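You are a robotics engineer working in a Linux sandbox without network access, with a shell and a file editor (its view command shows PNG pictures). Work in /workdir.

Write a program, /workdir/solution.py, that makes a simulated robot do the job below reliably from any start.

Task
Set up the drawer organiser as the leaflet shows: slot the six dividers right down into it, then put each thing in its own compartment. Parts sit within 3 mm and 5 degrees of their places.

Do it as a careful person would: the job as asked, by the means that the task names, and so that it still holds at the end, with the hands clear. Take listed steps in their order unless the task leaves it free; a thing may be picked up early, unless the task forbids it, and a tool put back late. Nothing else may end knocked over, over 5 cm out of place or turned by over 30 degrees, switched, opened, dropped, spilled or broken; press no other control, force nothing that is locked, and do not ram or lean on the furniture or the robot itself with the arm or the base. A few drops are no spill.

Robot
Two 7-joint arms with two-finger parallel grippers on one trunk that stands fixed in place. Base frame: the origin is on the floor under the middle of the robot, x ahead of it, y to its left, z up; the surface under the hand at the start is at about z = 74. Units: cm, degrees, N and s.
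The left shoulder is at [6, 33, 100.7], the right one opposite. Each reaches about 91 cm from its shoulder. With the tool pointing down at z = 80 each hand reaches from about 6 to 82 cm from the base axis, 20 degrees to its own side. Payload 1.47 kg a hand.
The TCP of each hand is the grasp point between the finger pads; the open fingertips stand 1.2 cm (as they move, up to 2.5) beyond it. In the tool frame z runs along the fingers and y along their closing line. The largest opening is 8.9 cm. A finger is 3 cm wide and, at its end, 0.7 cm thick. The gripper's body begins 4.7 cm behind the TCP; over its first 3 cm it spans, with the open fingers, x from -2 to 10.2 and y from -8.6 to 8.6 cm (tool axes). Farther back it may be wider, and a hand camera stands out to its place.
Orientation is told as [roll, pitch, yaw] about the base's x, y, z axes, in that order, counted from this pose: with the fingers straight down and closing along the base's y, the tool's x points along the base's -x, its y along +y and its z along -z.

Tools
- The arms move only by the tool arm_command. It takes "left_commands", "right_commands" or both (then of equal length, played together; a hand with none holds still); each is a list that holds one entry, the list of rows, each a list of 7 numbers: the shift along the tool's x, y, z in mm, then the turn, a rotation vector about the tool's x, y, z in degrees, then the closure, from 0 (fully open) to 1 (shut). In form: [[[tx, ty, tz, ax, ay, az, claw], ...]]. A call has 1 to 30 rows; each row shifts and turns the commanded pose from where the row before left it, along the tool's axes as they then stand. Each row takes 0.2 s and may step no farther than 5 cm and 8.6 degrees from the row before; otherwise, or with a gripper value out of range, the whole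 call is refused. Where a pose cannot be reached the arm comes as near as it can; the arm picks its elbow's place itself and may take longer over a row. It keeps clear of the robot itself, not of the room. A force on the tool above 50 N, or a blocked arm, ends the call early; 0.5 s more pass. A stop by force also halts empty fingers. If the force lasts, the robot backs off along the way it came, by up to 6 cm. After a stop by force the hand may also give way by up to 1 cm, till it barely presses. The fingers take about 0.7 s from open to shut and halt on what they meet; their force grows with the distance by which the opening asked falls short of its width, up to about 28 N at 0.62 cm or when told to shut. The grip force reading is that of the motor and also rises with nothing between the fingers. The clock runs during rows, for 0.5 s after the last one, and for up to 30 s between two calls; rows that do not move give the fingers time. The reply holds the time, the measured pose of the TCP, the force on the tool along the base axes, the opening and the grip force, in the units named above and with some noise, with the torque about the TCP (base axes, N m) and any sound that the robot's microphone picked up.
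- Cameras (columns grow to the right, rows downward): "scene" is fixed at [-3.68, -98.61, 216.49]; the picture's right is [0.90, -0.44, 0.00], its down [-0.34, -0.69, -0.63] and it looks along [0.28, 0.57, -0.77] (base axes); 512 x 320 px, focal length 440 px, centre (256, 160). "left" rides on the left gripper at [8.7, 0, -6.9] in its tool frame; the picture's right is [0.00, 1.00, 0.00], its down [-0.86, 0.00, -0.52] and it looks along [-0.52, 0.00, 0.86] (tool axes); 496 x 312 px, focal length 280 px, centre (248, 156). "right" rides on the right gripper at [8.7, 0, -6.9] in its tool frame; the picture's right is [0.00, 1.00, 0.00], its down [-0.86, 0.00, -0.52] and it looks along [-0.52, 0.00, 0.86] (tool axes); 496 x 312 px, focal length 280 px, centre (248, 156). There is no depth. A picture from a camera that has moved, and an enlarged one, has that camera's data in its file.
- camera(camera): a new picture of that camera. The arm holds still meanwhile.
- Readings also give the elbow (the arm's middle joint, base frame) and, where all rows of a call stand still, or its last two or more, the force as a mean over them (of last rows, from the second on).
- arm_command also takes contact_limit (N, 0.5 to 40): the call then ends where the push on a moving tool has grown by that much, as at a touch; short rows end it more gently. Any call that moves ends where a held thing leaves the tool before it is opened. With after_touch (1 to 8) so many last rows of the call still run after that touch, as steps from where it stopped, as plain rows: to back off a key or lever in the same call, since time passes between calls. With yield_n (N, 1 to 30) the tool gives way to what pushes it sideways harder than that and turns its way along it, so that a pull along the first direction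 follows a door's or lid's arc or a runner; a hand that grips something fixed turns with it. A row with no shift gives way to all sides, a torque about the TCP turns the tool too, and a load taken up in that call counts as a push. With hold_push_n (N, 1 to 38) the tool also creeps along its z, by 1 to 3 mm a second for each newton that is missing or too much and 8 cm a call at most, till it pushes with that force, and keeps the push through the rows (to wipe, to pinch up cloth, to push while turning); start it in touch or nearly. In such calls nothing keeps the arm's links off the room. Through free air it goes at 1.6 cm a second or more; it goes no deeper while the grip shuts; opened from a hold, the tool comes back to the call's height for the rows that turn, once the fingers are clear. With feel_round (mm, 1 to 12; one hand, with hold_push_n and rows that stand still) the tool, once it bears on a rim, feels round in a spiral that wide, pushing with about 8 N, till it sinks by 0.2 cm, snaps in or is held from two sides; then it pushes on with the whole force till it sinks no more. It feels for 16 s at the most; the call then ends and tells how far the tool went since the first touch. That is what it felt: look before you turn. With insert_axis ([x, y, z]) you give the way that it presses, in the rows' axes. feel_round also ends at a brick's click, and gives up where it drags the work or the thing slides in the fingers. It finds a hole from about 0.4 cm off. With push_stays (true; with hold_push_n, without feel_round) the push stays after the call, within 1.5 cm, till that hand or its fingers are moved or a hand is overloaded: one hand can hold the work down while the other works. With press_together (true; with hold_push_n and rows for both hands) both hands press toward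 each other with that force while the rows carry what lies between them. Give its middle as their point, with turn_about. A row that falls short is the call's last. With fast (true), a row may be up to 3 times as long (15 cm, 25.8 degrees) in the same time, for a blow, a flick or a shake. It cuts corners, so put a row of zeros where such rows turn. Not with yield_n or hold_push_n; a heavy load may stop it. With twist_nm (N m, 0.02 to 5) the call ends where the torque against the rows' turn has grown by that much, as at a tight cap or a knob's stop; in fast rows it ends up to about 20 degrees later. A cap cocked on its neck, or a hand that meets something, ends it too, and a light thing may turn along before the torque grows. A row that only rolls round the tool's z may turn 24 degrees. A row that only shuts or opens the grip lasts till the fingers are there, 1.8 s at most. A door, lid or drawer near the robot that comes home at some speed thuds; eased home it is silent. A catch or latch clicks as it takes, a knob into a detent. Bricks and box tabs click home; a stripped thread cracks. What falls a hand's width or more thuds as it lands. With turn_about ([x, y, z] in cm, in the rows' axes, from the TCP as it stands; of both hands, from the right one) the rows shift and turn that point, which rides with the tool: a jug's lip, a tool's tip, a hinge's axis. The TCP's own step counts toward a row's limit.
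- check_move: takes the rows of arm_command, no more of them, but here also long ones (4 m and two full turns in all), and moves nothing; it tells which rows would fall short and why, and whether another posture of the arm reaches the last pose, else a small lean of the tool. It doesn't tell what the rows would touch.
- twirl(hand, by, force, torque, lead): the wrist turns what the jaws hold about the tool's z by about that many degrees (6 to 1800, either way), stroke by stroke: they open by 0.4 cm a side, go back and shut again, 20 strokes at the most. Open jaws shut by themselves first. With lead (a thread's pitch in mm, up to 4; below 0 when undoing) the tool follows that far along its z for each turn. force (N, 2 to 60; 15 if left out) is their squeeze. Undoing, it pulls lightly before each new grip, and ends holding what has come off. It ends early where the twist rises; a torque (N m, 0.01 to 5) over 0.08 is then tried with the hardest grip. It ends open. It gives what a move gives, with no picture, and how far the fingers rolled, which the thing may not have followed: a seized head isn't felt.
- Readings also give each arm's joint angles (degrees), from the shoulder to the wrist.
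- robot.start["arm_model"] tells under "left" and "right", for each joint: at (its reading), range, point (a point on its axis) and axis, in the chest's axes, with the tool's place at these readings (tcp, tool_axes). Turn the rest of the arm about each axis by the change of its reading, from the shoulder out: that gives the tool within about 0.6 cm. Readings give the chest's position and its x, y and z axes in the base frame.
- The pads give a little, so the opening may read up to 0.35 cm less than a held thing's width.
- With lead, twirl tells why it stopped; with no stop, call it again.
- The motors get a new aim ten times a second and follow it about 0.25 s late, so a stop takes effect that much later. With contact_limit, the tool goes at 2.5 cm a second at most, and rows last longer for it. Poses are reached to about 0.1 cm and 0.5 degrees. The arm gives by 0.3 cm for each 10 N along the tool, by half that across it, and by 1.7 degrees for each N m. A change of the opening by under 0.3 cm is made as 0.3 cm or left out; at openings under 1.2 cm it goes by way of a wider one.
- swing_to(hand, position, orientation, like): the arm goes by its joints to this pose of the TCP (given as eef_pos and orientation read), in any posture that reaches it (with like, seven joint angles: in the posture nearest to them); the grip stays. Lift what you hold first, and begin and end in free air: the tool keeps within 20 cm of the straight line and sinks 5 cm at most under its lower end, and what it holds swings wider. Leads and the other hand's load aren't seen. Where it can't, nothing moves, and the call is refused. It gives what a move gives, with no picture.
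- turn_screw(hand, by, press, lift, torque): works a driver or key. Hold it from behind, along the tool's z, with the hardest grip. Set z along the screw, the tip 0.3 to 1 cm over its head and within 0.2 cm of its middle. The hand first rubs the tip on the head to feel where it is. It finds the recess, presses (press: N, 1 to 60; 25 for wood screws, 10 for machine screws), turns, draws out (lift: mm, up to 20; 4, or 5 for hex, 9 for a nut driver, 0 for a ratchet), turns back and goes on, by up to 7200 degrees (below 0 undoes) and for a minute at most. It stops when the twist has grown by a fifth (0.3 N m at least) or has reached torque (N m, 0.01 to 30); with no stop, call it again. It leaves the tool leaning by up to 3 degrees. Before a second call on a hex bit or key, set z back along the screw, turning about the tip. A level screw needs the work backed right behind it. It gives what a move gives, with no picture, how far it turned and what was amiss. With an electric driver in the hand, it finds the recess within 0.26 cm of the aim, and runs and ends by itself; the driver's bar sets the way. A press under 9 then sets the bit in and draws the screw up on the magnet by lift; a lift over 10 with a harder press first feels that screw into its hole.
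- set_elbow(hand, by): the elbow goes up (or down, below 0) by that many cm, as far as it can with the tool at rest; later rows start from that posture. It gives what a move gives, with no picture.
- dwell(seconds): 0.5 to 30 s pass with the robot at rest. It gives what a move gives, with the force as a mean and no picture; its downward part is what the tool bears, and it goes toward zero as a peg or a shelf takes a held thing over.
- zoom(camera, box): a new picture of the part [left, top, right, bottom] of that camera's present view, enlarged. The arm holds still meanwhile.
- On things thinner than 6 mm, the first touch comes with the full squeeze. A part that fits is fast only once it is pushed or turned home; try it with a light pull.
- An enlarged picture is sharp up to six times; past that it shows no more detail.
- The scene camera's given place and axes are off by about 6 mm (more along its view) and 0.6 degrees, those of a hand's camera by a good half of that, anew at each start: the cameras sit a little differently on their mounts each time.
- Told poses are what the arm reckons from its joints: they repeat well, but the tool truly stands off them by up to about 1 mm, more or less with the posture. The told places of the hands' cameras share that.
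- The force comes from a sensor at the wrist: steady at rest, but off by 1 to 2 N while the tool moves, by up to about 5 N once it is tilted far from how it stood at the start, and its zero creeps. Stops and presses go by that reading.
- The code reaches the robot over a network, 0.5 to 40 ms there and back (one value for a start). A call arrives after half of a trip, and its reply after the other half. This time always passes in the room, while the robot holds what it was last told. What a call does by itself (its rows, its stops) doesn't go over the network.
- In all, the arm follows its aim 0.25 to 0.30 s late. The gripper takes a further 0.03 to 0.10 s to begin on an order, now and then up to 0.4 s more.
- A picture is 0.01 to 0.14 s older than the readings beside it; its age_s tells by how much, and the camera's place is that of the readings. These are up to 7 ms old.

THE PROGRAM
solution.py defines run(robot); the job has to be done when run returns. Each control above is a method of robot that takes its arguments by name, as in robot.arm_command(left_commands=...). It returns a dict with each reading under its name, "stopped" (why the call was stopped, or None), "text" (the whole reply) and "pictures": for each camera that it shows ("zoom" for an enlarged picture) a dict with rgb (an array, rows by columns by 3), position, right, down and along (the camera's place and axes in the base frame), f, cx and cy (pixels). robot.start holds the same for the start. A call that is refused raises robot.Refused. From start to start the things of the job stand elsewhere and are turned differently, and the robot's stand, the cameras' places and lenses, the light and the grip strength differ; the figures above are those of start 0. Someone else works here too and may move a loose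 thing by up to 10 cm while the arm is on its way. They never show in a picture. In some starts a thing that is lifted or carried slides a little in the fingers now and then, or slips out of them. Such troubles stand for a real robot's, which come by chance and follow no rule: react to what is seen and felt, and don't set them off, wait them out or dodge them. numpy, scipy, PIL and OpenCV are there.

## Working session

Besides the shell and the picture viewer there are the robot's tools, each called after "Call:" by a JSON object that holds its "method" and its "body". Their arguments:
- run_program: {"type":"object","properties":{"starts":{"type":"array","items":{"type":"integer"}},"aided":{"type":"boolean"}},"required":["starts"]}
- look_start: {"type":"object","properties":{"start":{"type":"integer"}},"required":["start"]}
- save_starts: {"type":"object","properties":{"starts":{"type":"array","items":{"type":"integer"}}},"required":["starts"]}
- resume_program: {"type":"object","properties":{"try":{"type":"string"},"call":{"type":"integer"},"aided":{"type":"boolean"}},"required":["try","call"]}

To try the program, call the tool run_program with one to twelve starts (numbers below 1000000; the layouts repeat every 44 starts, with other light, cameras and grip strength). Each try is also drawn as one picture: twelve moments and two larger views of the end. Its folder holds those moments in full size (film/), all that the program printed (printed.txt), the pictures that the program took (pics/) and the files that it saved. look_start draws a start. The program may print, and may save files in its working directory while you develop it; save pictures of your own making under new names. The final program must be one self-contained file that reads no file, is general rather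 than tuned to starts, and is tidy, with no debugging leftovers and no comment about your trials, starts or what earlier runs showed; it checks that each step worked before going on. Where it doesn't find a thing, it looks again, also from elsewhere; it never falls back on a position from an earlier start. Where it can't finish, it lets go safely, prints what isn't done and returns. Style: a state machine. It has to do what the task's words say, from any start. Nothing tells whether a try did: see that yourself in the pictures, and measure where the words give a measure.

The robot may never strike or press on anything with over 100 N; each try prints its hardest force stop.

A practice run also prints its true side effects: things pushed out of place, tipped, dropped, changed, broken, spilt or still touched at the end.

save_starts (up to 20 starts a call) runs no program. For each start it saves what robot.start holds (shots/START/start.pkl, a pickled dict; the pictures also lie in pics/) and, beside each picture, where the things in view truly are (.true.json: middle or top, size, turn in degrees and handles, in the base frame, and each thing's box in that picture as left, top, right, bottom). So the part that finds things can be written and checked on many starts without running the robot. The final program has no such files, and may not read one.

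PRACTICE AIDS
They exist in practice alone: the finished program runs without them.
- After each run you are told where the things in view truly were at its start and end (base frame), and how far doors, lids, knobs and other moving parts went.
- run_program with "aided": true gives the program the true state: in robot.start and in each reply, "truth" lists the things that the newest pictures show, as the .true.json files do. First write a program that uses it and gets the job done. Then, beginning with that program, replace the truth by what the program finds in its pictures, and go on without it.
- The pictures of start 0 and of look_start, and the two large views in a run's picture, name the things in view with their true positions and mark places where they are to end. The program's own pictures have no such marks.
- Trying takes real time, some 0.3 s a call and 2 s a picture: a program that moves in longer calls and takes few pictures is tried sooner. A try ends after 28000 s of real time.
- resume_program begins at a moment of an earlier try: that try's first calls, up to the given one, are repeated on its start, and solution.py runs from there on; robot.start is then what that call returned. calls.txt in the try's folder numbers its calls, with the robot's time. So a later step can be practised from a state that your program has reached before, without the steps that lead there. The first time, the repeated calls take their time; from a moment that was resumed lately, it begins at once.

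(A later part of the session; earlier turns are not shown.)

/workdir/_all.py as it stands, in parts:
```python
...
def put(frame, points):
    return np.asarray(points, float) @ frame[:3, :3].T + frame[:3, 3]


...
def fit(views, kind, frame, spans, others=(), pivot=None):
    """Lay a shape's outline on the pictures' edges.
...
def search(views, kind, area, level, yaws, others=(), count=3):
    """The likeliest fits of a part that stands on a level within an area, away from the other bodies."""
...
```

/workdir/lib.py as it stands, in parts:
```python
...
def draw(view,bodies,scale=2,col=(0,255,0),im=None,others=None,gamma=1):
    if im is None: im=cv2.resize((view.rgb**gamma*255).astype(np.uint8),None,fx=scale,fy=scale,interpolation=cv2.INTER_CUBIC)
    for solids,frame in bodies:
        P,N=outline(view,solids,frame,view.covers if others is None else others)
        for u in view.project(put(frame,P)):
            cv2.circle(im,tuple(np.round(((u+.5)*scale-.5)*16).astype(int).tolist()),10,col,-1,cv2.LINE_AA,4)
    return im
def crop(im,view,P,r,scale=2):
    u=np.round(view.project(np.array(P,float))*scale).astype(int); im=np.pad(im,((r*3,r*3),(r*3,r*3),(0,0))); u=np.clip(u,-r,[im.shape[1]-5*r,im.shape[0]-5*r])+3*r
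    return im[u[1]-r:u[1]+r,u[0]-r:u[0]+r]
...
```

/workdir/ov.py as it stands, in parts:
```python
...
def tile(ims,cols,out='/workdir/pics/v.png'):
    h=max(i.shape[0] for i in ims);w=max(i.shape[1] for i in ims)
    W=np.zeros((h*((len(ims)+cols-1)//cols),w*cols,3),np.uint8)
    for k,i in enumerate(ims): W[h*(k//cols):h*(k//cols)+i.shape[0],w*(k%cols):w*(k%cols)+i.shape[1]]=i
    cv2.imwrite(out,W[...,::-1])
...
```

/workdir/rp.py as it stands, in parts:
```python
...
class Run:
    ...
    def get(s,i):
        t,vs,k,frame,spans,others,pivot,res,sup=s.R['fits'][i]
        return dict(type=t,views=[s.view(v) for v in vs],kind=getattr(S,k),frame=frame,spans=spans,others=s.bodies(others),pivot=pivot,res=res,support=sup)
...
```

View /workdir/pics/v.png

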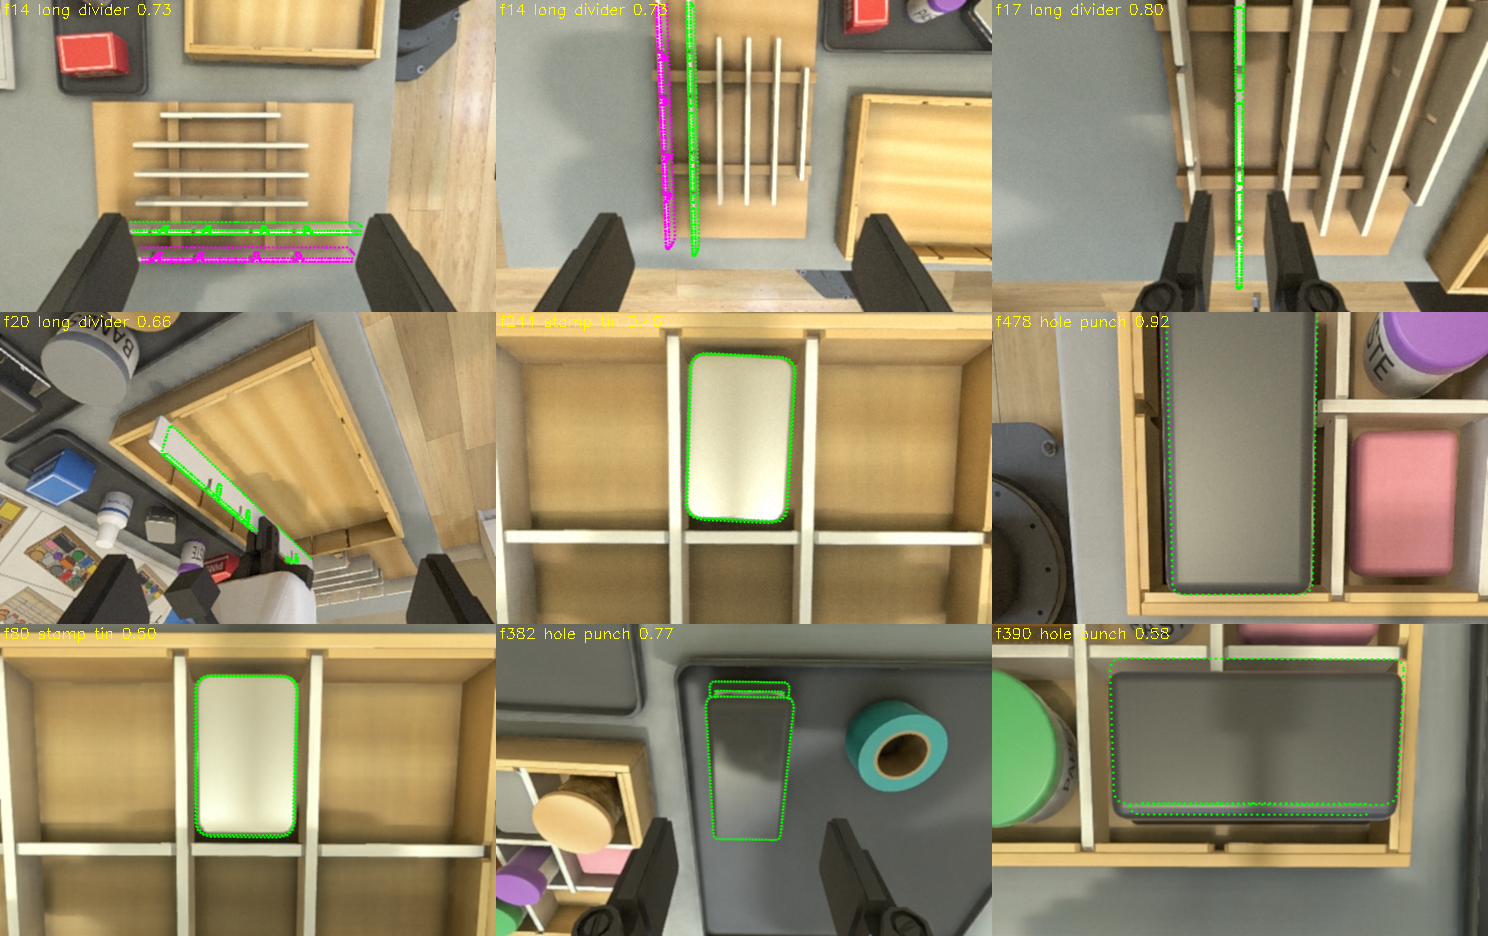

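```bash
cd /workdir && python - <<'E'
from rp import *
ims=[]
for name,i,sc,rad in (('010_start1',244,2,190),('010_start3',84,2,190),('010_start2',80,2,190),('010_start3',79,4,190),('010_start3',175,1,190),('010_start0',390,1,190),('010_start3',170,2,190),('010_start8',207,2,190)):
    r=Run(name); g=r.get(i); v=g['views'][0]; print(name,i,g['kind'].name,round(g['support'],2))
    im=draw(v,[],sc,gamma=.75); im2=draw(v,[(g['kind'].solids,g['res'])],sc,gamma=.75,others=v.covers+g['others'])
    c=put(g['res'],(0,0,g['kind'].size[2]))
    a=crop(im,v,c,rad,sc).copy(); b=crop(im2,v,c,rad,sc); a[:rad,:rad]=b[:rad,:rad]; a[rad:,rad:]=b[rad:,rad:]; ims.append(a)
tile(ims,4)
E
```

```text
010_start1 244 stamp tin 0.45
010_start3 84 stamp tin 0.68Traceback (most recent call last):
  File "<stdin>", line 4, in <module>
  File "/workdir/rp.py", line 4, in __init__
    s.R=pickle.load(open(glob.glob(f'/workdir/runs/{name}/rec.pkl')[0],'rb')); s.cache={}
                         ~~~~~~~~~~~~~~~~~~~~~~~~~~~~~~~~~~~~~~~~~~^^^
IndexError: list index out of range
```

View /workdir/pics/v.png

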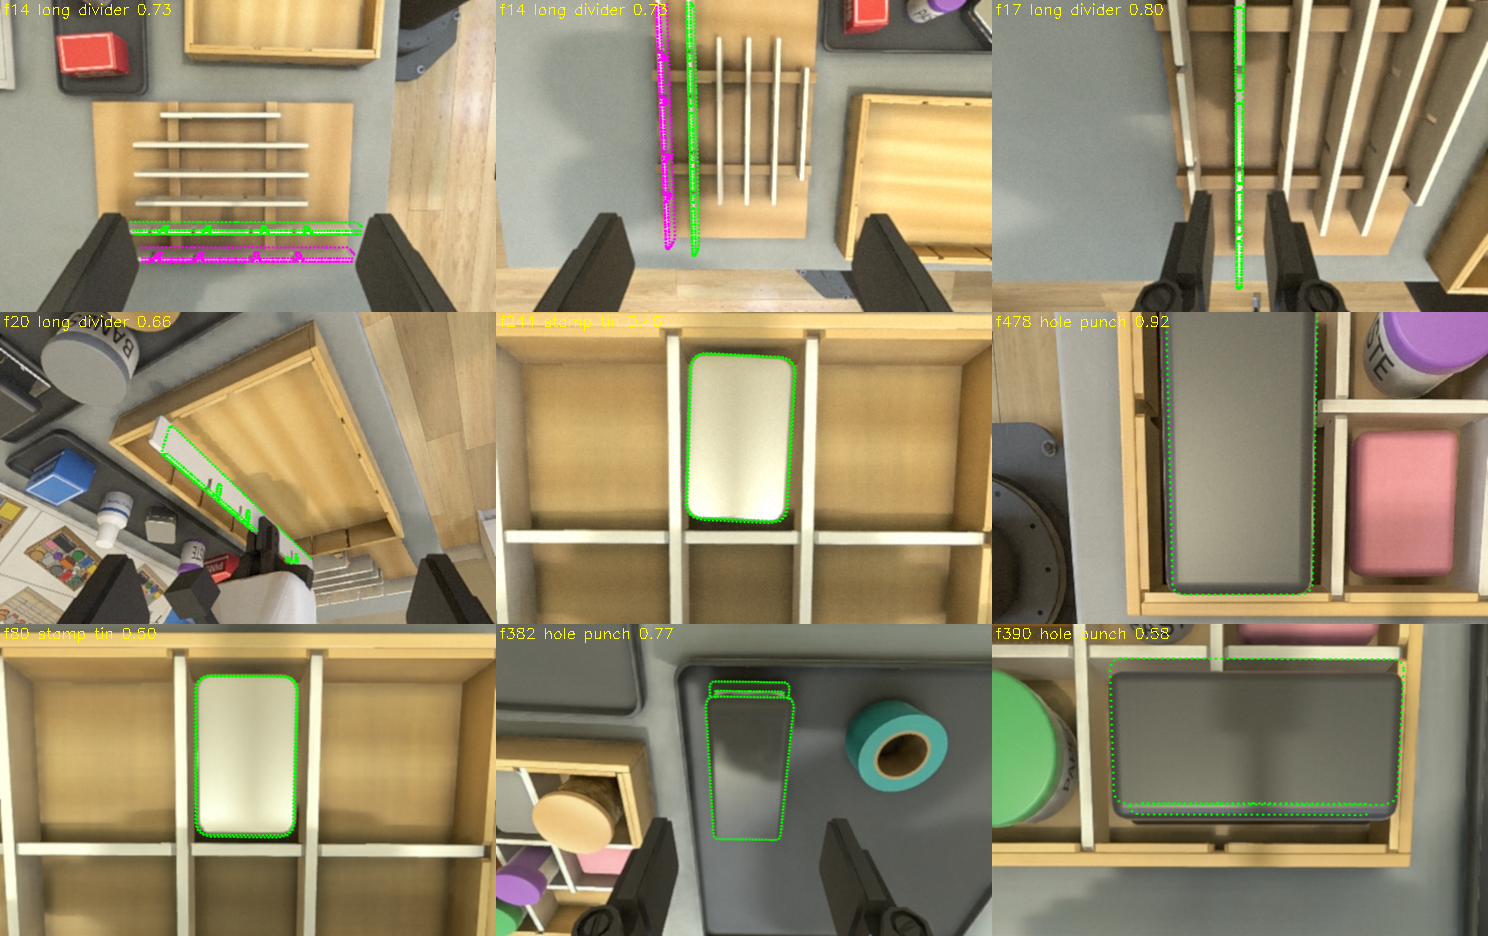

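```bash
cd /workdir && rm -rf runs/010_start{2,5}/pics; python - <<'E'
from rp import *
ims=[]
for name,i,sc,rad in (('010_start1',244,1.6,190),('010_start3',84,1.6,190),('010_start12',156,1.6,190),('010_start3',79,3,190),('010_start3',175,1,190),('010_start0',390,1,190),('010_start3',169,2,190),('010_start8',206,2,190)):
    r=Run(name); g=r.get(i); v=g['views'][0]; print(name,i,g['kind'].name,round(g['support'],2))
    im=draw(v,[],sc,gamma=.75); im2=draw(v,[(g['kind'].solids,g['res'])],sc,gamma=.75,others=v.covers+g['others'])
    c=put(g['res'],(0,0,g['kind'].size[2]))
    a=crop(im,v,c,rad,sc).copy(); b=crop(im2,v,c,rad,sc); a[:rad,:rad]=b[:rad,:rad]; a[rad:,rad:]=b[rad:,rad:]; ims.append(a)
tile(ims,4)
E
```

```text
010_start1 244 stamp tin 0.45
010_start3 84 stamp tin 0.68
010_start12 156 stamp tin 0.51
010_start3 79 stamp tin 0.74
010_start3 175 hole punch 0.62
010_start0 390 hole punch 0.58
010_start3 169 hole punch 0.79
010_start8 206 hole punch 0.63
```

View /workdir/pics/v.png

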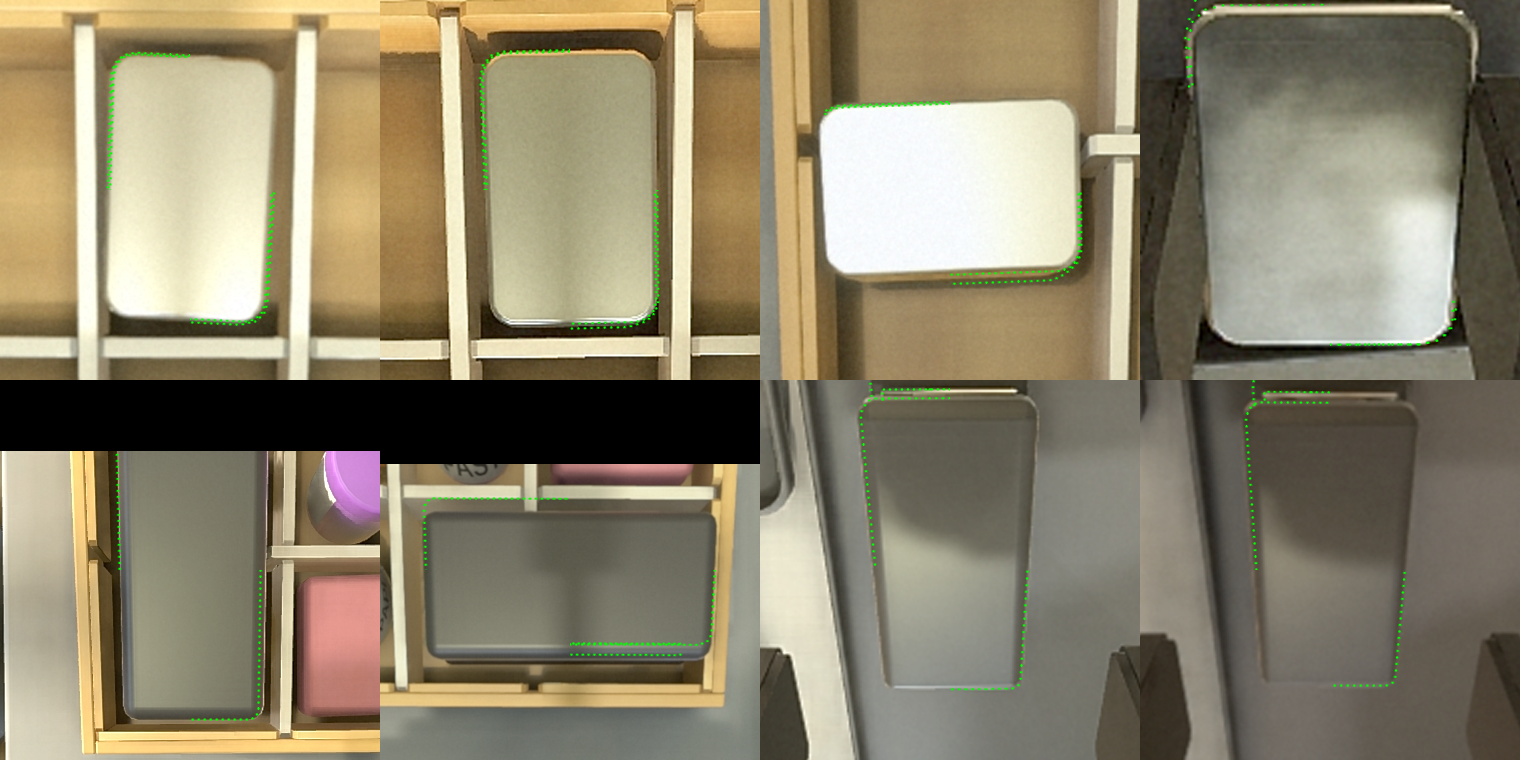

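```bash
cd /workdir && grep -E "c2(1[5-9]|2[0-9]|30) " runs/010_start12/log.txt | grep -v search | cut -c1-220; echo; grep -E "search stamp tin" runs/010_start{0,1}/log.txt | cut -c1-170 | head -8; grep -E "plan|gripped|above" runs/010_start0/log.txt | sed -n 19,28p | cut -c1-170; echo; grep -B12 -A3 "tub is not where" runs/010_start12/log.txt | cut -c1-200 | tail -9; grep "search rubber band" runs/010_start12/log.txt | cut -c1-200; grep -hE "moved [1-9]|moved 0.[4-9]" runs/010_start*/log.txt | cut -c1-170 | head -20
```

```text
c215 f59 right at [59.35 -35.98 97.23 -90.10 19.10 -0.40] err [-0.02 0.03 0.02 -0.10 -0.04 -0.40] [-23 15 13 98 16 71 -105] elbow [18 -36 127]
c217 f59 right at [55.27 -39.21 97.49 -40.20 15.90 0.20] err [-0.01 -0.01 -0.04 -0.20 -0.24 0.20] [-25 16 17 93 3 83 -149] elbow [18 -37 127]
c218 f73 == DECIDE stamp tin 415.20
c218 f73 plan right BAY 5.09 5.70 6.50 [74.21 -2.99 78.03 -181.10 18.00 0.00] [49.52 -14.19 78.13 -83.24 18.00 0.00]
c218 f73 == PICK stamp tin 415.20
c220 f73 right at [74.11 -2.90 86.01 -180.80 17.60 -0.10] err [-0.10 0.09 0.01 0.30 -0.40 -0.10] [31 51 -9 63 -1 49 27] elbow [28 -20 114]
c221 f74 above fit(<74.89 -3.05 74.40|0.0 0.0 89.17> s0.83 n177) [0.03 -0.05 0.00] 
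c223 f74    settled 0 [-0.02 0.03 -0.02 0.07 0.00 0.20]
c224 f74 gripped 5.68 5.70 25.20 [-0.30 -0.10 -0.60]
c225 f75 in hand <-0.51 0.00 3.67|-162.0 -0.2 -90.06> -> <-0.76 0.03 3.76|-158.5 -0.6 -90.08> 0.82 176 px 1.90 3.42  w 5.68
c226 f75 == PLACE stamp tin 439.00
c227 f75 right at [49.47 -14.08 85.87 -83.60 17.90 -0.10] err [-0.05 0.10 0.14 -0.36 -0.10 -0.10] [-10 8 28 128 20 41 -93] elbow [15 -32 128]
c228 f76 in hand <-0.76 0.03 3.76|-158.5 -0.6 -90.08> -> <-0.74 0.05 3.80|-161.2 -0.4 -90.06> 0.90 175 px 1.44 2.57  w 5.68
c228 f77    track <0.01 0.02 0.00|0.0 0.0 -0.17> 0.92 393
c228 f77    release 2.23
c229 f77    settled 0 [0.04 0.00 0.04 0.13 0.10 -0.10]
c230 f77 right STOPPED stopped in row 6 (right hand): the force on the tool changed by as much as was asked; the commanded pose now lies on the row's line, as far along as the tool got [49.59 -14.15 80.94 -83.10 17.90 -0
c230 f77 TROUBLE the right hand was stopped: stopped in row 6 (right hand): the force on the tool changed by as much as was asked; the commanded pose now lies on the row's line, as far along as the tool got
c230 f77 == RECOVER stamp tin 448.90

runs/010_start0/log.txt:c223 f72 search stamp tin 0.41 fit(<62.92 5.71 74.40|0.0 0.0 33.96> s0.85 n307)  
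runs/010_start0/log.txt:c263 f94 search stamp tin 0.18 fit(<33.72 0.29 74.40|0.0 0.0 90.10> s0.45 n65)  
runs/010_start0/log.txt:c270 f96 search stamp tin 0.55 fit(<51.93 -0.76 74.40|0.0 0.0 -0.09> s0.90 n564)  
runs/010_start0/log.txt:c298 f111 search stamp tin 0.18 fit(<70.31 20.54 74.40|0.0 0.0 90.17> s0.40 n298)  
runs/010_start0/log.txt:c305 f113 search stamp tin 0.56 fit(<51.91 -0.76 74.40|0.0 0.0 -0.37> s0.89 n566)  
runs/010_start0/log.txt:c332 f128 search stamp tin 0.19 fit(<69.82 20.93 74.40|0.0 0.0 90.41> s0.33 n297)  
runs/010_start0/log.txt:c339 f130 search stamp tin 0.55 fit(<51.92 -0.78 74.40|0.0 0.0 -0.24> s0.89 n560)  
runs/010_start0/log.txt:c369 f145 search stamp tin 0.20 fit(<33.67 0.11 74.40|0.0 0.0 89.71> s0.49 n59)  
c223 f73 plan right  1.47 3.70 5.50 [62.92 5.71 78.41 -146.04 0.00 0.00] [51.88 -0.73 78.51 -180.34 0.00 0.00]
c226 f74 above fit(<62.86 5.71 74.40|0.0 0.0 34.56> s0.76 n175) [-0.06 0.00 0.00] 
c229 f74 gripped 3.69 3.70 25.10 [0.30 0.50 0.50]
c270 f96 plan right  3.74 3.70 5.50 [51.93 -0.76 78.41 -180.09 0.00 0.00] [51.93 -0.77 78.51 -180.35 0.00 0.00]
c273 f97 above fit(<51.84 -0.74 74.40|0.0 0.0 -0.07> s0.90 n150) [-0.08 0.02 0.00] 
c277 f97 gripped 5.12 3.70 28.10 [0.40 1.50 2.80]
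c305 f113 plan right  3.74 3.70 5.50 [51.91 -0.76 78.41 -180.37 0.00 0.00] [51.94 -0.78 78.51 -180.30 0.00 0.00]
c308 f114 above fit(<51.83 -0.77 74.40|0.0 0.0 0.04> s0.90 n150) [-0.07 -0.00 0.00] 
c311 f114 gripped 5.12 3.70 28.10 [0.00 1.00 0.60]
c339 f130 plan right  3.70 3.70 5.50 [51.92 -0.78 78.41 -180.24 0.00 0.00] [51.96 -0.78 78.51 -180.32 0.00 0.00]

c473 f184 == DECIDE rubber band tub 981.50
c473 f184 plan right  0.17 5.20 7.00 [58.37 -26.88 79.92 -165.00 0.00 0.00] [60.44 -3.37 80.02 -128.19 0.00 0.00]
c473 f184 == PICK rubber band tub 981.50
c475 f184 right at [58.34 -26.95 85.97 -165.30 0.10 -0.10] err [-0.04 -0.07 -0.03 -0.30 0.10 -0.10] [-15 19 23 112 -9 50 -1] elbow [20 -34 126]
c476 f185 above fit(<57.96 -26.58 74.40|0.0 0.0 0.00> s0.20 n220) [-0.41 0.29 0.00] 
c476 f185 TROUBLE the rubber band tub is not where it was
c476 f185 == RECOVER rubber band tub 986.40
c477 f185 right at [31.98 -46.01 103.94 -90.10 -0.10 0.20] err [-0.02 -0.01 -0.06 -0.10 -0.10 0.20] [-26 -37 0 138 0 79 -116] elbow [-6 -26 127]
c479 f185 left at [50.56 -4.15 92.08 179.90 19.90 0.10] err [-0.15 -0.07 -0.03 -0.10 -0.24 0.10] [21 15 23 111 -29 43 63] elbow [16 26 127]
c218 f71 search rubber band tub 0.54 fit(<58.35 -26.87 74.40|0.0 0.0 0.00> s0.77 n481)  
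c254 f90 search rubber band tub 0.53 fit(<58.35 -26.87 74.40|0.0 0.0 0.00> s0.75 n477)  [moved 0.00]
c289 f109 search rubber band tub 0.54 fit(<58.37 -26.89 74.40|0.0 0.0 0.00> s0.74 n485)  [moved 0.03]
c326 f128 search rubber band tub 0.54 fit(<58.37 -26.87 74.40|0.0 0.0 0.00> s0.76 n484)  [moved 0.03]
c362 f147 search rubber band tub 0.53 fit(<58.37 -26.88 74.40|0.0 0.0 0.00> s0.74 n476)  [moved 0.01]
c495 f195 search rubber band tub 0.57 fit(<52.60 -29.01 74.40|0.0 0.0 0.00> s0.78 n420)  
c132 f55 search long divider 0.40 fit(<52.91 53.44 74.60|0.0 0.0 0.04> s0.71 n784) TRUE-[1.59 0.06 0.00] yaw -0 tilt 0 [moved 0.94]
c409 f171 search cross divider 0.70 fit(<54.42 47.07 74.60|0.0 0.0 0.32> s0.85 n560) TRUE-[0.08 -0.07 0.00] yaw -0 tilt 0 [moved 3.26]
c409 f172 search cross divider 0.66 fit(<54.37 43.88 74.60|0.0 0.0 0.38> s0.83 n528) TRUE-[0.13 -0.08 0.00] yaw -0 tilt 0 [moved 3.15]
c409 f175 search long divider 0.38 fit(<54.27 53.42 74.60|0.0 0.0 0.37> s0.81 n787) TRUE-[0.13 -0.02 0.00] yaw -0 tilt 0 [moved 1.32]
c483 f154 search hole punch 0.27 fit(<66.12 1.72 74.40|0.0 0.0 90.16> s0.40 n505) TRUE-[1.68 -22.92 -0.00] yaw 90 tilt 0 [moved 23.00]
c590 f181 search hole punch 0.29 fit(<65.96 12.44 74.40|0.0 0.0 90.32> s0.41 n450) TRUE-[1.84 -33.64 -0.00] yaw 90 tilt 0 [moved 33.71]
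c988 f265 search hole punch 0.27 fit(<66.18 1.91 74.40|0.0 0.0 90.07> s0.41 n507) TRUE-[1.62 -23.11 -0.00] yaw 90 tilt 0 [moved 10.48]
```

```bash
cd /workdir && python - <<'E'
import re,collections,numpy as np
D=collections.defaultdict(list)
for s in (0,1,2,3,4,5,8,12):
    for l in open(f'runs/010_start{s}/log.txt'):
        m=re.search(r'(f\d+) search (\D+) ([\d.]+) fit.* s([\d.]+) n(\d+)\) (TRUE-\[(\S+) (\S+))?',l)
        if m: D[m.group(2)].append((s,m.group(1),float(m.group(3)),float(m.group(4)),np.hypot(float(m.group(7)),float(m.group(8))) if m.group(6) else -1))
for n,v in D.items():
    ok=[x for x in v if x[4]<2]
    print(n,len(v),'min score*sup',sorted(round(x[2]*x[3],2) for x in ok)[:4],'min sup',min(x[3] for x in ok),'maxerr',round(max(x[4] for x in ok),2))
seen=set()
for x in D['hole punch']:
    k=(x[0],round(x[2],1),round(x[4]))
    if k not in seen: seen.add(k); print(x)
E
grep -E "down|floor|BLOCKED|track|STOP" runs/010_start4/log.txt | sed -n 9,40p | cut -c1-150
```

```text
cross divider 36 min score*sup [0.48, 0.5, 0.5, 0.51] min sup 0.77 maxerr 0.17
long divider 24 min score*sup [0.28, 0.29, 0.3, 0.3] min sup 0.69 maxerr 1.83
short divider 12 min score*sup [0.49, 0.56, 0.58, 0.59] min sup 0.82 maxerr 0.12
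memo cube 60 min score*sup [0.44, 0.45, 0.45, 0.45] min sup 0.84 maxerr 0.16
staple box 46 min score*sup [0.28, 0.28, 0.28, 0.29] min sup 0.7 maxerr 0.12
drawing pin box 29 min score*sup [0.33, 0.35, 0.35, 0.35] min sup 0.71 maxerr -1
paper clip tub 46 min score*sup [0.41, 0.42, 0.42, 0.42] min sup 0.71 maxerr 0.11
paste pot 37 min score*sup [0.55, 0.56, 0.57, 0.58] min sup 0.78 maxerr 0.09
washi tape roll 31 min score*sup [0.0, 0.31, 0.32, 0.32] min sup 0.42 maxerr -1
battery carton 39 min score*sup [0.53, 0.55, 0.56, 0.56] min sup 0.86 maxerr 0.14
block rubber 37 min score*sup [0.44, 0.44, 0.54, 0.58] min sup 0.93 maxerr 0.18
twine spool 29 min score*sup [0.36, 0.37, 0.38, 0.38] min sup 0.7 maxerr -1
address stamp 60 min score*sup [0.28, 0.29, 0.29, 0.3] min sup 0.76 maxerr 0.15
correction fluid bottle 46 min score*sup [0.27, 0.28, 0.28, 0.28] min sup 0.68 maxerr 0.13
rubber band tub 38 min score*sup [0.39, 0.4, 0.4, 0.4] min sup 0.74 maxerr -1
stamp tin 45 min score*sup [0.06, 0.06, 0.07, 0.07] min sup 0.29 maxerr -1
hole punch 77 min score*sup [0.14, 0.15, 0.16, 0.16] min sup 0.49 maxerr 0.3
(0, 'f73', 0.38, 0.62, np.float64(0.12041594578792295))
(0, 'f396', 0.25, 0.44, np.float64(29.764786241463252))
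(0, 'f397', 0.46, 0.52, np.float64(0.2816025568065745))
(1, 'f237', 0.36, 0.58, np.float64(0.2102379604162864))
(1, 'f259', 0.35, 0.6, np.float64(0.19))
(1, 'f492', 0.25, 0.4, np.float64(21.70734668263259))
(1, 'f493', 0.5, 0.66, np.float64(0.08544003745317531))
(2, 'f73', 0.29, 0.4, np.float64(33.61905412113791))
(2, 'f145', 0.27, 0.62, np.float64(0.27))
(2, 'f154', 0.27, 0.4, np.float64(22.981488202464174))
(3, 'f77', 0.36, 0.65, np.float64(0.06403124237432849))
(4, 'f77', 0.35, 0.7, np.float64(0.14317821063276354))
(4, 'f221', 0.22, 0.28, np.float64(18.504402178941096))
(4, 'f222', 0.54, 0.82, np.float64(0.18973665961010275))
(4, 'f228', 0.21, 0.43, np.float64(18.442174492179603))
(5, 'f77', 0.34, 0.72, np.float64(0.08544003745317531))
(5, 'f185', 0.26, 0.47, np.float64(22.758954281776656))
(5, 'f188', 0.26, 0.4, np.float64(20.989723676123038))
(5, 'f190', 0.28, 0.42, np.float64(20.203002252140646))
(5, 'f192', 0.26, 0.48, np.float64(22.005312994820137))
(8, 'f73', 0.3, 0.52, np.float64(0.2601922366251538))
(12, 'f73', 0.28, 0.65, np.float64(0.1676305461424021))
c56 f21    floor [-0.01 0.01 -0.14 0.04 0.27 0.10] F [-0.80 0.20 2.70] M [0.05 -0.02 -0.01]
c69 f25    track <-0.00 -0.02 0.00|0.0 0.0 -0.00> 0.99 77
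c73 f28    down 2.70 [0.04 0.05 2.81 0.05 0.29 -0.10] F [0.10 2.10 2.50] M [-0.31 -0.01 0.03] tip 0.31
c73 f28 BLOCKED 0.31 0.00 0
c75 f29    track <-0.00 -0.01 0.00|0.0 0.0 -0.03> 0.99 76
c78 f32    down 2.70 [0.04 0.01 2.67 0.08 0.16 0.00] F [0.10 0.10 -0.10] M [-0.03 0.01 -0.01] tip 0.03
c79 f32    down 2.20 [0.04 0.02 2.23 0.08 0.16 0.00] F [-0.10 0.20 0.00] M [-0.06 -0.01 0.00] tip 0.06
c80 f32    down 1.60 [0.05 0.03 1.63 0.08 0.16 0.00] F [-0.10 0.10 0.40] M [-0.05 -0.01 0.00] tip 0.05
c81 f32    down 1.00 [0.04 -0.01 0.95 0.08 0.16 0.00] F [0.20 0.00 0.20] M [-0.01 0.01 0.00] tip 0.01
c82 f32    down 0.35 [0.02 0.01 0.38 0.08 0.16 0.00] F [-0.10 0.10 -0.20] M [-0.04 -0.02 0.00] tip 0.04
c83 f32    floor [0.04 0.01 0.15 0.08 0.16 0.00] F [-0.10 0.30 -0.10] M [-0.05 -0.03 -0.01]
c84 f32    floor [0.02 0.03 0.03 0.08 0.16 0.00] F [-0.10 0.00 0.20] M [-0.01 -0.02 -0.01]
c85 f32    floor [0.03 0.02 -0.11 -0.02 0.06 0.00] F [0.10 0.00 1.90] M [-0.01 -0.03 0.00]
c86 f32    floor [0.04 0.01 -0.12 0.08 0.06 0.00] F [-2.30 1.00 8.30] M [0.06 0.05 0.00]
c100 f36    track <0.01 -0.02 0.00|0.0 0.0 0.09> 0.97 83
c107 f39    down 2.70 [-0.04 -0.03 2.72 -0.11 -0.25 0.20] F [-0.10 0.30 0.30] M [-0.01 -0.01 0.02] tip 0.01
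c108 f39    down 2.20 [-0.01 -0.01 2.21 -0.11 -0.15 0.20] F [-0.10 0.30 0.20] M [-0.01 0.00 0.02] tip 0.00
c109 f39    down 1.60 [-0.04 -0.01 1.63 -0.11 -0.15 0.20] F [-0.10 0.10 -0.10] M [0.01 -0.03 0.01] tip 0.03
c110 f39    down 1.00 [0.00 -0.01 0.99 -0.11 -0.15 0.20] F [-0.10 0.20 0.10] M [-0.02 -0.01 0.01] tip 0.01
c111 f39    down 0.35 [0.00 0.01 0.31 -0.11 -0.15 0.20] F [0.10 -0.10 0.10] M [0.02 0.02 0.00] tip -0.02
c112 f39    floor [-0.01 -0.01 0.22 -0.11 -0.15 0.20] F [0.10 0.30 0.00] M [-0.04 0.01 0.01]
c113 f39    floor [-0.04 -0.06 -0.00 -0.11 -0.15 0.10] F [0.40 1.40 0.10] M [0.06 0.00 0.02]
c114 f39    floor [-0.02 -0.04 -0.14 -0.11 -0.05 0.10] F [0.30 0.30 1.80] M [0.00 -0.07 0.02]
c115 f39 left STOPPED stopped in row 6 (left hand): the force on the tool changed by as much as was asked; the commanded pose now lies on the row's li
c115 f39    floor [-0.02 -0.05 -0.14 -0.11 -0.05 0.20] F [0.50 0.30 0.60] M [0.00 -0.04 0.01]
c128 f43    track <0.11 0.08 0.00|0.0 0.0 -0.36> 0.89 70
c132 f46    down 2.70 [-0.07 -0.00 2.78 0.15 0.11 -0.10] F [0.00 0.20 0.20] M [-0.03 0.00 -0.01] tip 0.00
c133 f46    down 2.20 [-0.02 0.02 2.13 -0.15 -0.19 -0.30] F [-0.10 0.70 0.10] M [0.03 -0.01 0.06] tip 0.01
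c134 f46    down 1.60 [0.03 0.03 1.59 -0.15 -0.19 -0.30] F [0.20 0.10 -0.20] M [0.03 0.00 0.08] tip -0.00
c135 f46    down 1.00 [-0.00 0.02 1.06 -0.15 -0.19 -0.30] F [0.20 0.10 -0.20] M [-0.03 0.03 0.09] tip -0.03
c136 f46    down 0.35 [0.03 0.03 0.29 -0.15 -0.19 -0.30] F [0.20 -0.10 0.00] M [-0.01 0.02 0.08] tip -0.02
c137 f46    floor [0.01 0.02 0.08 -0.15 -0.19 -0.30] F [0.10 0.20 -0.40] M [-0.02 0.01 0.08]
```

```bash
cd /workdir && ls && wc -l src/* && cat src/a_head.py src/b_shapes.py src/c_kinds.py
```

```text
_all.py
build.py
cal008.pkl
cal1.py
dev_tail.py
ex_head.py
found008.pkl
lib.py
mont.py
ov.py
pics
rp.py
runs
shots
solution.py
src
start0
t10.py
t11.py
t12.py
t2.py
t3.py
t4.py
t5.py
t6.py
t7.py
t8.py
t9.py
t_cal.py
tail_collect.py
   65 src/a_head.py
   87 src/b_shapes.py
   96 src/c_kinds.py
  272 src/d_vision.py
   53 src/e_calib.py
  185 src/f_arm.py
  108 src/g_plan.py
  468 src/h_job.py
 1334 total
"""Set up the drawer organiser as its leaflet shows: six dividers, then fourteen things.

Units are cm, degrees and N. A pose is a 4x4 matrix. Every part is known by its shape; the hand
cameras find it by its colour and outline, and the same outline fit tells how it lies in the fingers
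and how it sits in the organiser. A state machine takes the parts in the leaflet's order.
"""
import copy
import itertools
from dataclasses import dataclass, field
from enum import Enum, auto

import cv2
import numpy as np
from scipy.ndimage import gaussian_filter1d
from scipy.optimize import least_squares
from scipy.spatial.transform import Rotation


# ---------------------------------------------------------------- poses

def pose(at=(0, 0, 0), yaw=0.0, pitch=0.0, roll=0.0):
    out = np.eye(4)
    out[:3, :3] = Rotation.from_euler('xyz', [roll, pitch, yaw], degrees=True).as_matrix()
    out[:3, 3] = at
    return out


def twist(six):
    """The pose of a shift (first three numbers) and a rotation vector (last three)."""
    out = pose(six[:3])
    out[:3, :3] = Rotation.from_rotvec(six[3:6], degrees=True).as_matrix()
    return out


def inv(frame):
    return np.linalg.inv(frame)


def put(frame, points):
    return np.asarray(points, float) @ frame[:3, :3].T + frame[:3, 3]


def yaw_of(frame):
    return float(np.degrees(np.arctan2(frame[1, 0], frame[0, 0])))


def tilt_of(frame):
    return float(np.degrees(np.arccos(np.clip(frame[2, 2], -1, 1))))


def wrap(angle, period=360.0):
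    return (angle + period / 2) % period - period / 2


def heading(angle):
    return np.array([np.cos(np.radians(angle)), np.sin(np.radians(angle)), 0.0])


def norm(vector):
    return float(np.linalg.norm(vector))


UP = np.array([0.0, 0.0, 1.0])
FINGERS_DOWN = np.diag([-1.0, 1.0, -1.0, 1.0])


# ---------------------------------------------------------------- shapes

def ring(a, b, z, corner=0.0):
    """A rectangle with half sizes a and b and round corners (a circle where corner = a = b)."""
    steps = 1 if corner <= 0 else 4 if corner < 0.7 else 13
    turns = np.concatenate([np.linspace(q, q + 1, steps) for q in range(4)]) * np.pi / 2
    signs = np.repeat([[1, 1], [-1, 1], [-1, -1], [1, -1]], steps, axis=0)
    flat = signs * [a - corner, b - corner] + corner * np.column_stack([np.cos(turns), np.sin(turns)])
    return np.column_stack([flat, np.full(len(flat), z)])


class Solid:
    """A convex body, or (with a normal) the edges of a flat face. A hole has the part's colour outside."""

    WAYS = np.vstack([[np.array(way) / norm(way) for way in itertools.product((-1, 0, 1), repeat=3) if any(way)],
                      [heading(22.5 + 45 * k) for k in range(8)]])

    def __init__(self, points, normal=None, hole=False, ways=WAYS):
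        self.points, self.normal, self.hole, self.ways = np.asarray(points, float), normal, hole, ways
        self.extent = (self.points @ ways.T).max(0)

    def moved(self, frame):
        normal = None if self.normal is None else frame[:3, :3] @ self.normal
        return Solid(put(frame, self.points), normal, self.hole, self.ways @ frame[:3, :3].T)

    def distance(self, points):
        return (points @ self.ways.T - self.extent).max(-1)

    def hides(self, points, eye, margin):
        """Which of the points the body, grown by the margin, hides from the eye."""
        if self.normal is not None:
            return np.zeros(len(points), bool)
        room = margin + self.extent - points @ self.ways.T
        rate = (eye - points) @ self.ways.T
        cross = room / np.where(np.abs(rate) < 1e-9, 1e-9, rate)
        enter = np.where(rate <= -1e-9, cross, 0).max(1)
        return np.maximum(enter, 0) < np.where(rate > -1e-9, cross, 1).min(1)


def block(length, width, low, high, corner=0.0, bevel=0.0):
    rings = []
    for angle in np.radians([0, 30, 60, 90] if bevel else [0]):
        inset, rise = bevel * (1 - np.cos(angle)), bevel * (1 - np.sin(angle))
        for z in (low + rise, high - rise):
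            rings.append(ring(length / 2 - inset, width / 2 - inset, z, max(corner, bevel) - inset))
    return Solid(np.vstack(rings))


def turned(*profile):
    """A body of revolution from (diameter, height) pairs."""
    return Solid(np.vstack([ring(d / 2, d / 2, z, d / 2) for d, z in profile]))


def face(length, width, z, corner=0.0, hole=False):
    return Solid(ring(length / 2, width / 2, z, corner), UP, hole)


def disc(diameter, z, hole=False):
    return face(diameter, diameter, z, diameter / 2, hole)


def carton(length, width, height):
    return [face(length, width, height), block(length, width, 0, height)]


def tub(diameter, height, lid):
    return [disc(diameter - 0.1, height), turned((diameter, height - lid), (diameter, height - 0.1)),
            turned((diameter - 0.2, 0.1), (diameter - 0.2, height - lid))]


OPEN = 8.88
ON_EDGE = pose(roll=90)
FINGER = [block(2.8, 3.6, -0.2, 0.0, 0.25).moved(pose((0, 0, -1.93)) @ ON_EDGE),
          block(3.0, 3.8, -0.7, -0.2, 0.3).moved(pose((0, 0, -1.9)) @ ON_EDGE),
          block(1.5, 3.0, -1.25, -0.7, 0.4).moved(pose((0, 0, -2.35)) @ ON_EDGE),
          block(2.4, 4.0, -1.8, 0.0).moved(pose((0, 0, -5.7)) @ ON_EDGE)]


def tip_of(opening):
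    """How far the fingertips stand beyond the TCP: the fingers swing on 5.5 cm links."""
    return float(np.sqrt(5.5 ** 2 - (opening / 2 - 0.895) ** 2) - 3.005)


def finger_frames(opening):
    return [pose((0, side * opening / 2, tip_of(opening)), yaw=90 - 90 * side) for side in (1, -1)]



# ---------------------------------------------------------------- the parts

@dataclass(frozen=True)
class Tint:
    """A colour as log(red / green) and log(blue / green), with the range of its brightness."""
    red: float
    blue: float
    darkest: float = 0.15
    brightest: float = 1.0


@dataclass(eq=False)
class Kind:
    """A part's shape, in a frame at the middle of its foot with x along its length."""
    name: str
    size: tuple
    tint: Tint
    solids: list
    period: float = 180.0      # the turn after which it looks the same; 0 for a round thing
    depth: float = 0.8         # how far below its top the fingertips go
    grips: dict = None         # the width between the pads, by the tool's turn against the part
    mark: Solid = None         # the outline from above by which it is searched

    def __post_init__(self):
        length, width, _ = self.size
        self.grips = self.grips or ({0: width, 90: length} if self.period == 180 else {0: width})
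        self.mark = self.mark or self.solids[0]


TABLE = 74.0
TRAY = 0.4
FLOOR = 0.5
RACK = 0.6
SHEET, BLADE, NOTCH, CHAMFER = 0.4, 2.8, 0.46, 0.15
COLUMN_LINES = (-8.0, -3.2, 3.2, 8.0)
ROW_LINES = (-2.6, 2.6)

WOOD, IVORY = Tint(0.2, -0.55), Tint(0.04, -0.19, 0.5)
ORGANISER = Kind('organiser', (30, 20, 3.6), WOOD, [block(30, 20, 0, 3.6, 0.1, 0.1)], mark=face(30, 20, 3.6))
WALLS = [block(*size, 0, 3.6).moved(pose(side * np.array(at))) for side in (-1, 1)
         for size, at in (((30, 0.8), (0, 9.6, 0)), ((0.8, 20), (14.6, 0, 0)))]


def divider(name, length, notches, notches_up, period=180.0):
    cuts = sorted([-length / 2 + CHAMFER, length / 2 - CHAMFER] +
                  [x + side * (NOTCH / 2 + CHAMFER) for x in notches * notches_up for side in (-1, 1)])
    tops = [face(b - a, SHEET, BLADE).moved(pose(((a + b) / 2, 0, 0))) for a, b in zip(cuts[::2], cuts[1::2])]
    slits = [face(NOTCH, BLADE / 2, SHEET / 2, hole=True).moved(pose((x, 0, BLADE * (0.25 + 0.5 * notches_up)), roll=roll))
             for x in notches for roll in (-90, 90)]
    return Kind(name, (length, SHEET, BLADE), IVORY, [block(length, SHEET, 0, BLADE), *tops, *slits], period, 1.8,
                {0: SHEET}, face(length, SHEET, BLADE))


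LONG = divider('long divider', 28.9, COLUMN_LINES, True)
CROSS = divider('cross divider', 18.9, ROW_LINES, False)
SHORT = divider('short divider', 12.75, (-5.675, -0.475), False, 360.0)
DIVIDERS = (LONG, CROSS, SHORT)

TAPE = Kind('washi tape roll', (5.2, 5.2, 3.0), Tint(-0.84, -0.13),
            [disc(5.2, 3.0), turned((5.2, 0), (5.2, 3.0)), disc(3.15, 3.0, hole=True)], 0)
PRINTED_BOX = [*carton(5.6, 3.6, 3.4), face(5.02, 3.28, 3.4, hole=True), face(4.72, 2.98, 3.4)]
PINS = Kind('drawing pin box', (5.6, 3.6, 3.4), Tint(1.12, -0.18), PRINTED_BOX)
BANDS = Kind('rubber band tub', (5.2, 5.2, 4.6), Tint(0.02, -0.12, 0.35), tub(5.2, 4.6, 0.9), 0, 1.3)
TIN = Kind('stamp tin', (5.7, 3.7, 2.4), Tint(0.03, -0.22, 0.3), [face(5.6, 3.6, 2.4, 0.45), block(5.7, 3.7, 0, 2.35, 0.5)])
TWINE = Kind('twine spool', (5.0, 5.0, 4.6), Tint(0.24, -0.51, 0.3),
             [disc(4.9, 4.6), turned((5.0, 4.2), (5.0, 4.55)), turned((4.6, 0.4), (4.6, 4.2)), turned((5.0, 0), (5.0, 0.4))], 0, 1.3)
STAMP = Kind('address stamp', (5.2, 3.8, 5.8), Tint(0.26, -0.48),
             [face(5.1, 3.7, 1.9), block(5.2, 3.8, 0.3, 1.9, bevel=0.15), turned((1.6, 1.9), (1.4, 3.4)),
              turned((1.4, 3.4), (2.6, 4.6), (2.6, 5.3), (2.3, 5.65), (1.6, 5.8))], 180, 1.7, dict.fromkeys(range(0, 180, 30), 2.6))
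BOTTLE = Kind('correction fluid bottle', (3.2, 3.2, 6.6), Tint(0.01, -0.11, 0.6),
              [turned((3.2, 0.1), (3.2, 3.6), (2.2, 4.1)), turned((2.0, 4.1), (1.85, 6.6))], 0, 1.8, {0: 1.95}, disc(3.2, 3.4))
BATTERY = Kind('battery carton', (5.6, 3.0, 5.2), Tint(0.5, -0.82), carton(5.6, 3.0, 5.2), 180, 1.7)
PASTE = Kind('paste pot', (3.6, 3.6, 5.2), Tint(0.49, 0.55), tub(3.6, 5.2, 1.1), 0, 1.5)
RUBBER = Kind('block rubber', (5.2, 3.6, 2.0), Tint(0.46, -0.03), [block(5.2, 3.6, 0, 2.0, bevel=0.35)], 180, 1.0,
              mark=face(5.2, 3.6, 1.6, 0.35))
MEMO = Kind('memo cube', (5.1, 5.1, 4.2), Tint(0.07, -0.95), carton(5.1, 5.1, 4.2), 90, 0.9)
STAPLES = Kind('staple box', (5.6, 3.6, 3.4), Tint(-0.55, 0.41), PRINTED_BOX)
CLIPS = Kind('paper clip tub', (5.2, 5.2, 4.0), Tint(-0.69, -0.66), tub(5.2, 4.0, 0.9), 0)
PUNCH = Kind('hole punch', (9.8, 5.0, 4.4), Tint(0.04, -0.17, 0.0),
             [block(9.6, 4.6, 3.2, 4.4, bevel=0.35), block(9.8, 5.0, 0, 0.9, bevel=0.3), face(9.0, 4.2, 1.05)], 180, 1.3,
             {0: 4.6}, face(9.5, 4.4, 4.15, 0.35))

# The leaflet, step by step: each part with its place and turn in the organiser, whose x points to
# the robot's right and whose y points away from it. Within a step the low things come first, since
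# the fingers need the room beside them.
LEAFLET = [
    (LONG, 0, 2.6, 0), (LONG, 0, -2.6, 0),
    (CROSS, -8, 0, 90), (CROSS, -3.2, 0, 90), (CROSS, 3.2, 0, 90),
    (SHORT, 8, 3.075, 90),
    (TIN, 5.6, 6, 90), (TAPE, -11.2, 6, 0), (PINS, -5.6, 6, 90), (TWINE, 11.2, 6, 0), (BANDS, 0, 6, 0),
    (RUBBER, 11.2, 0, 0), (PASTE, 5.6, 0, 0), (BATTERY, 0, 0, 0), (STAMP, -11.2, 0, 0), (BOTTLE, -5.6, 0, 0),
    (STAPLES, -5.6, -6, 90), (CLIPS, 0, -6, 0), (MEMO, -11.2, -6, 0), (PUNCH, 8.8, -6, 0)]
SEARCH_ORDER = [CROSS, LONG, SHORT, MEMO, STAPLES, PINS, CLIPS, PASTE, TAPE, BATTERY, RUBBER, TWINE, STAMP, BOTTLE, BANDS, TIN, PUNCH]
GRID = Kind('grid', ORGANISER.size, IVORY, [kind.mark.moved(pose((u, v, FLOOR), turn)) for kind, u, v, turn in LEAFLET[:6]])
```

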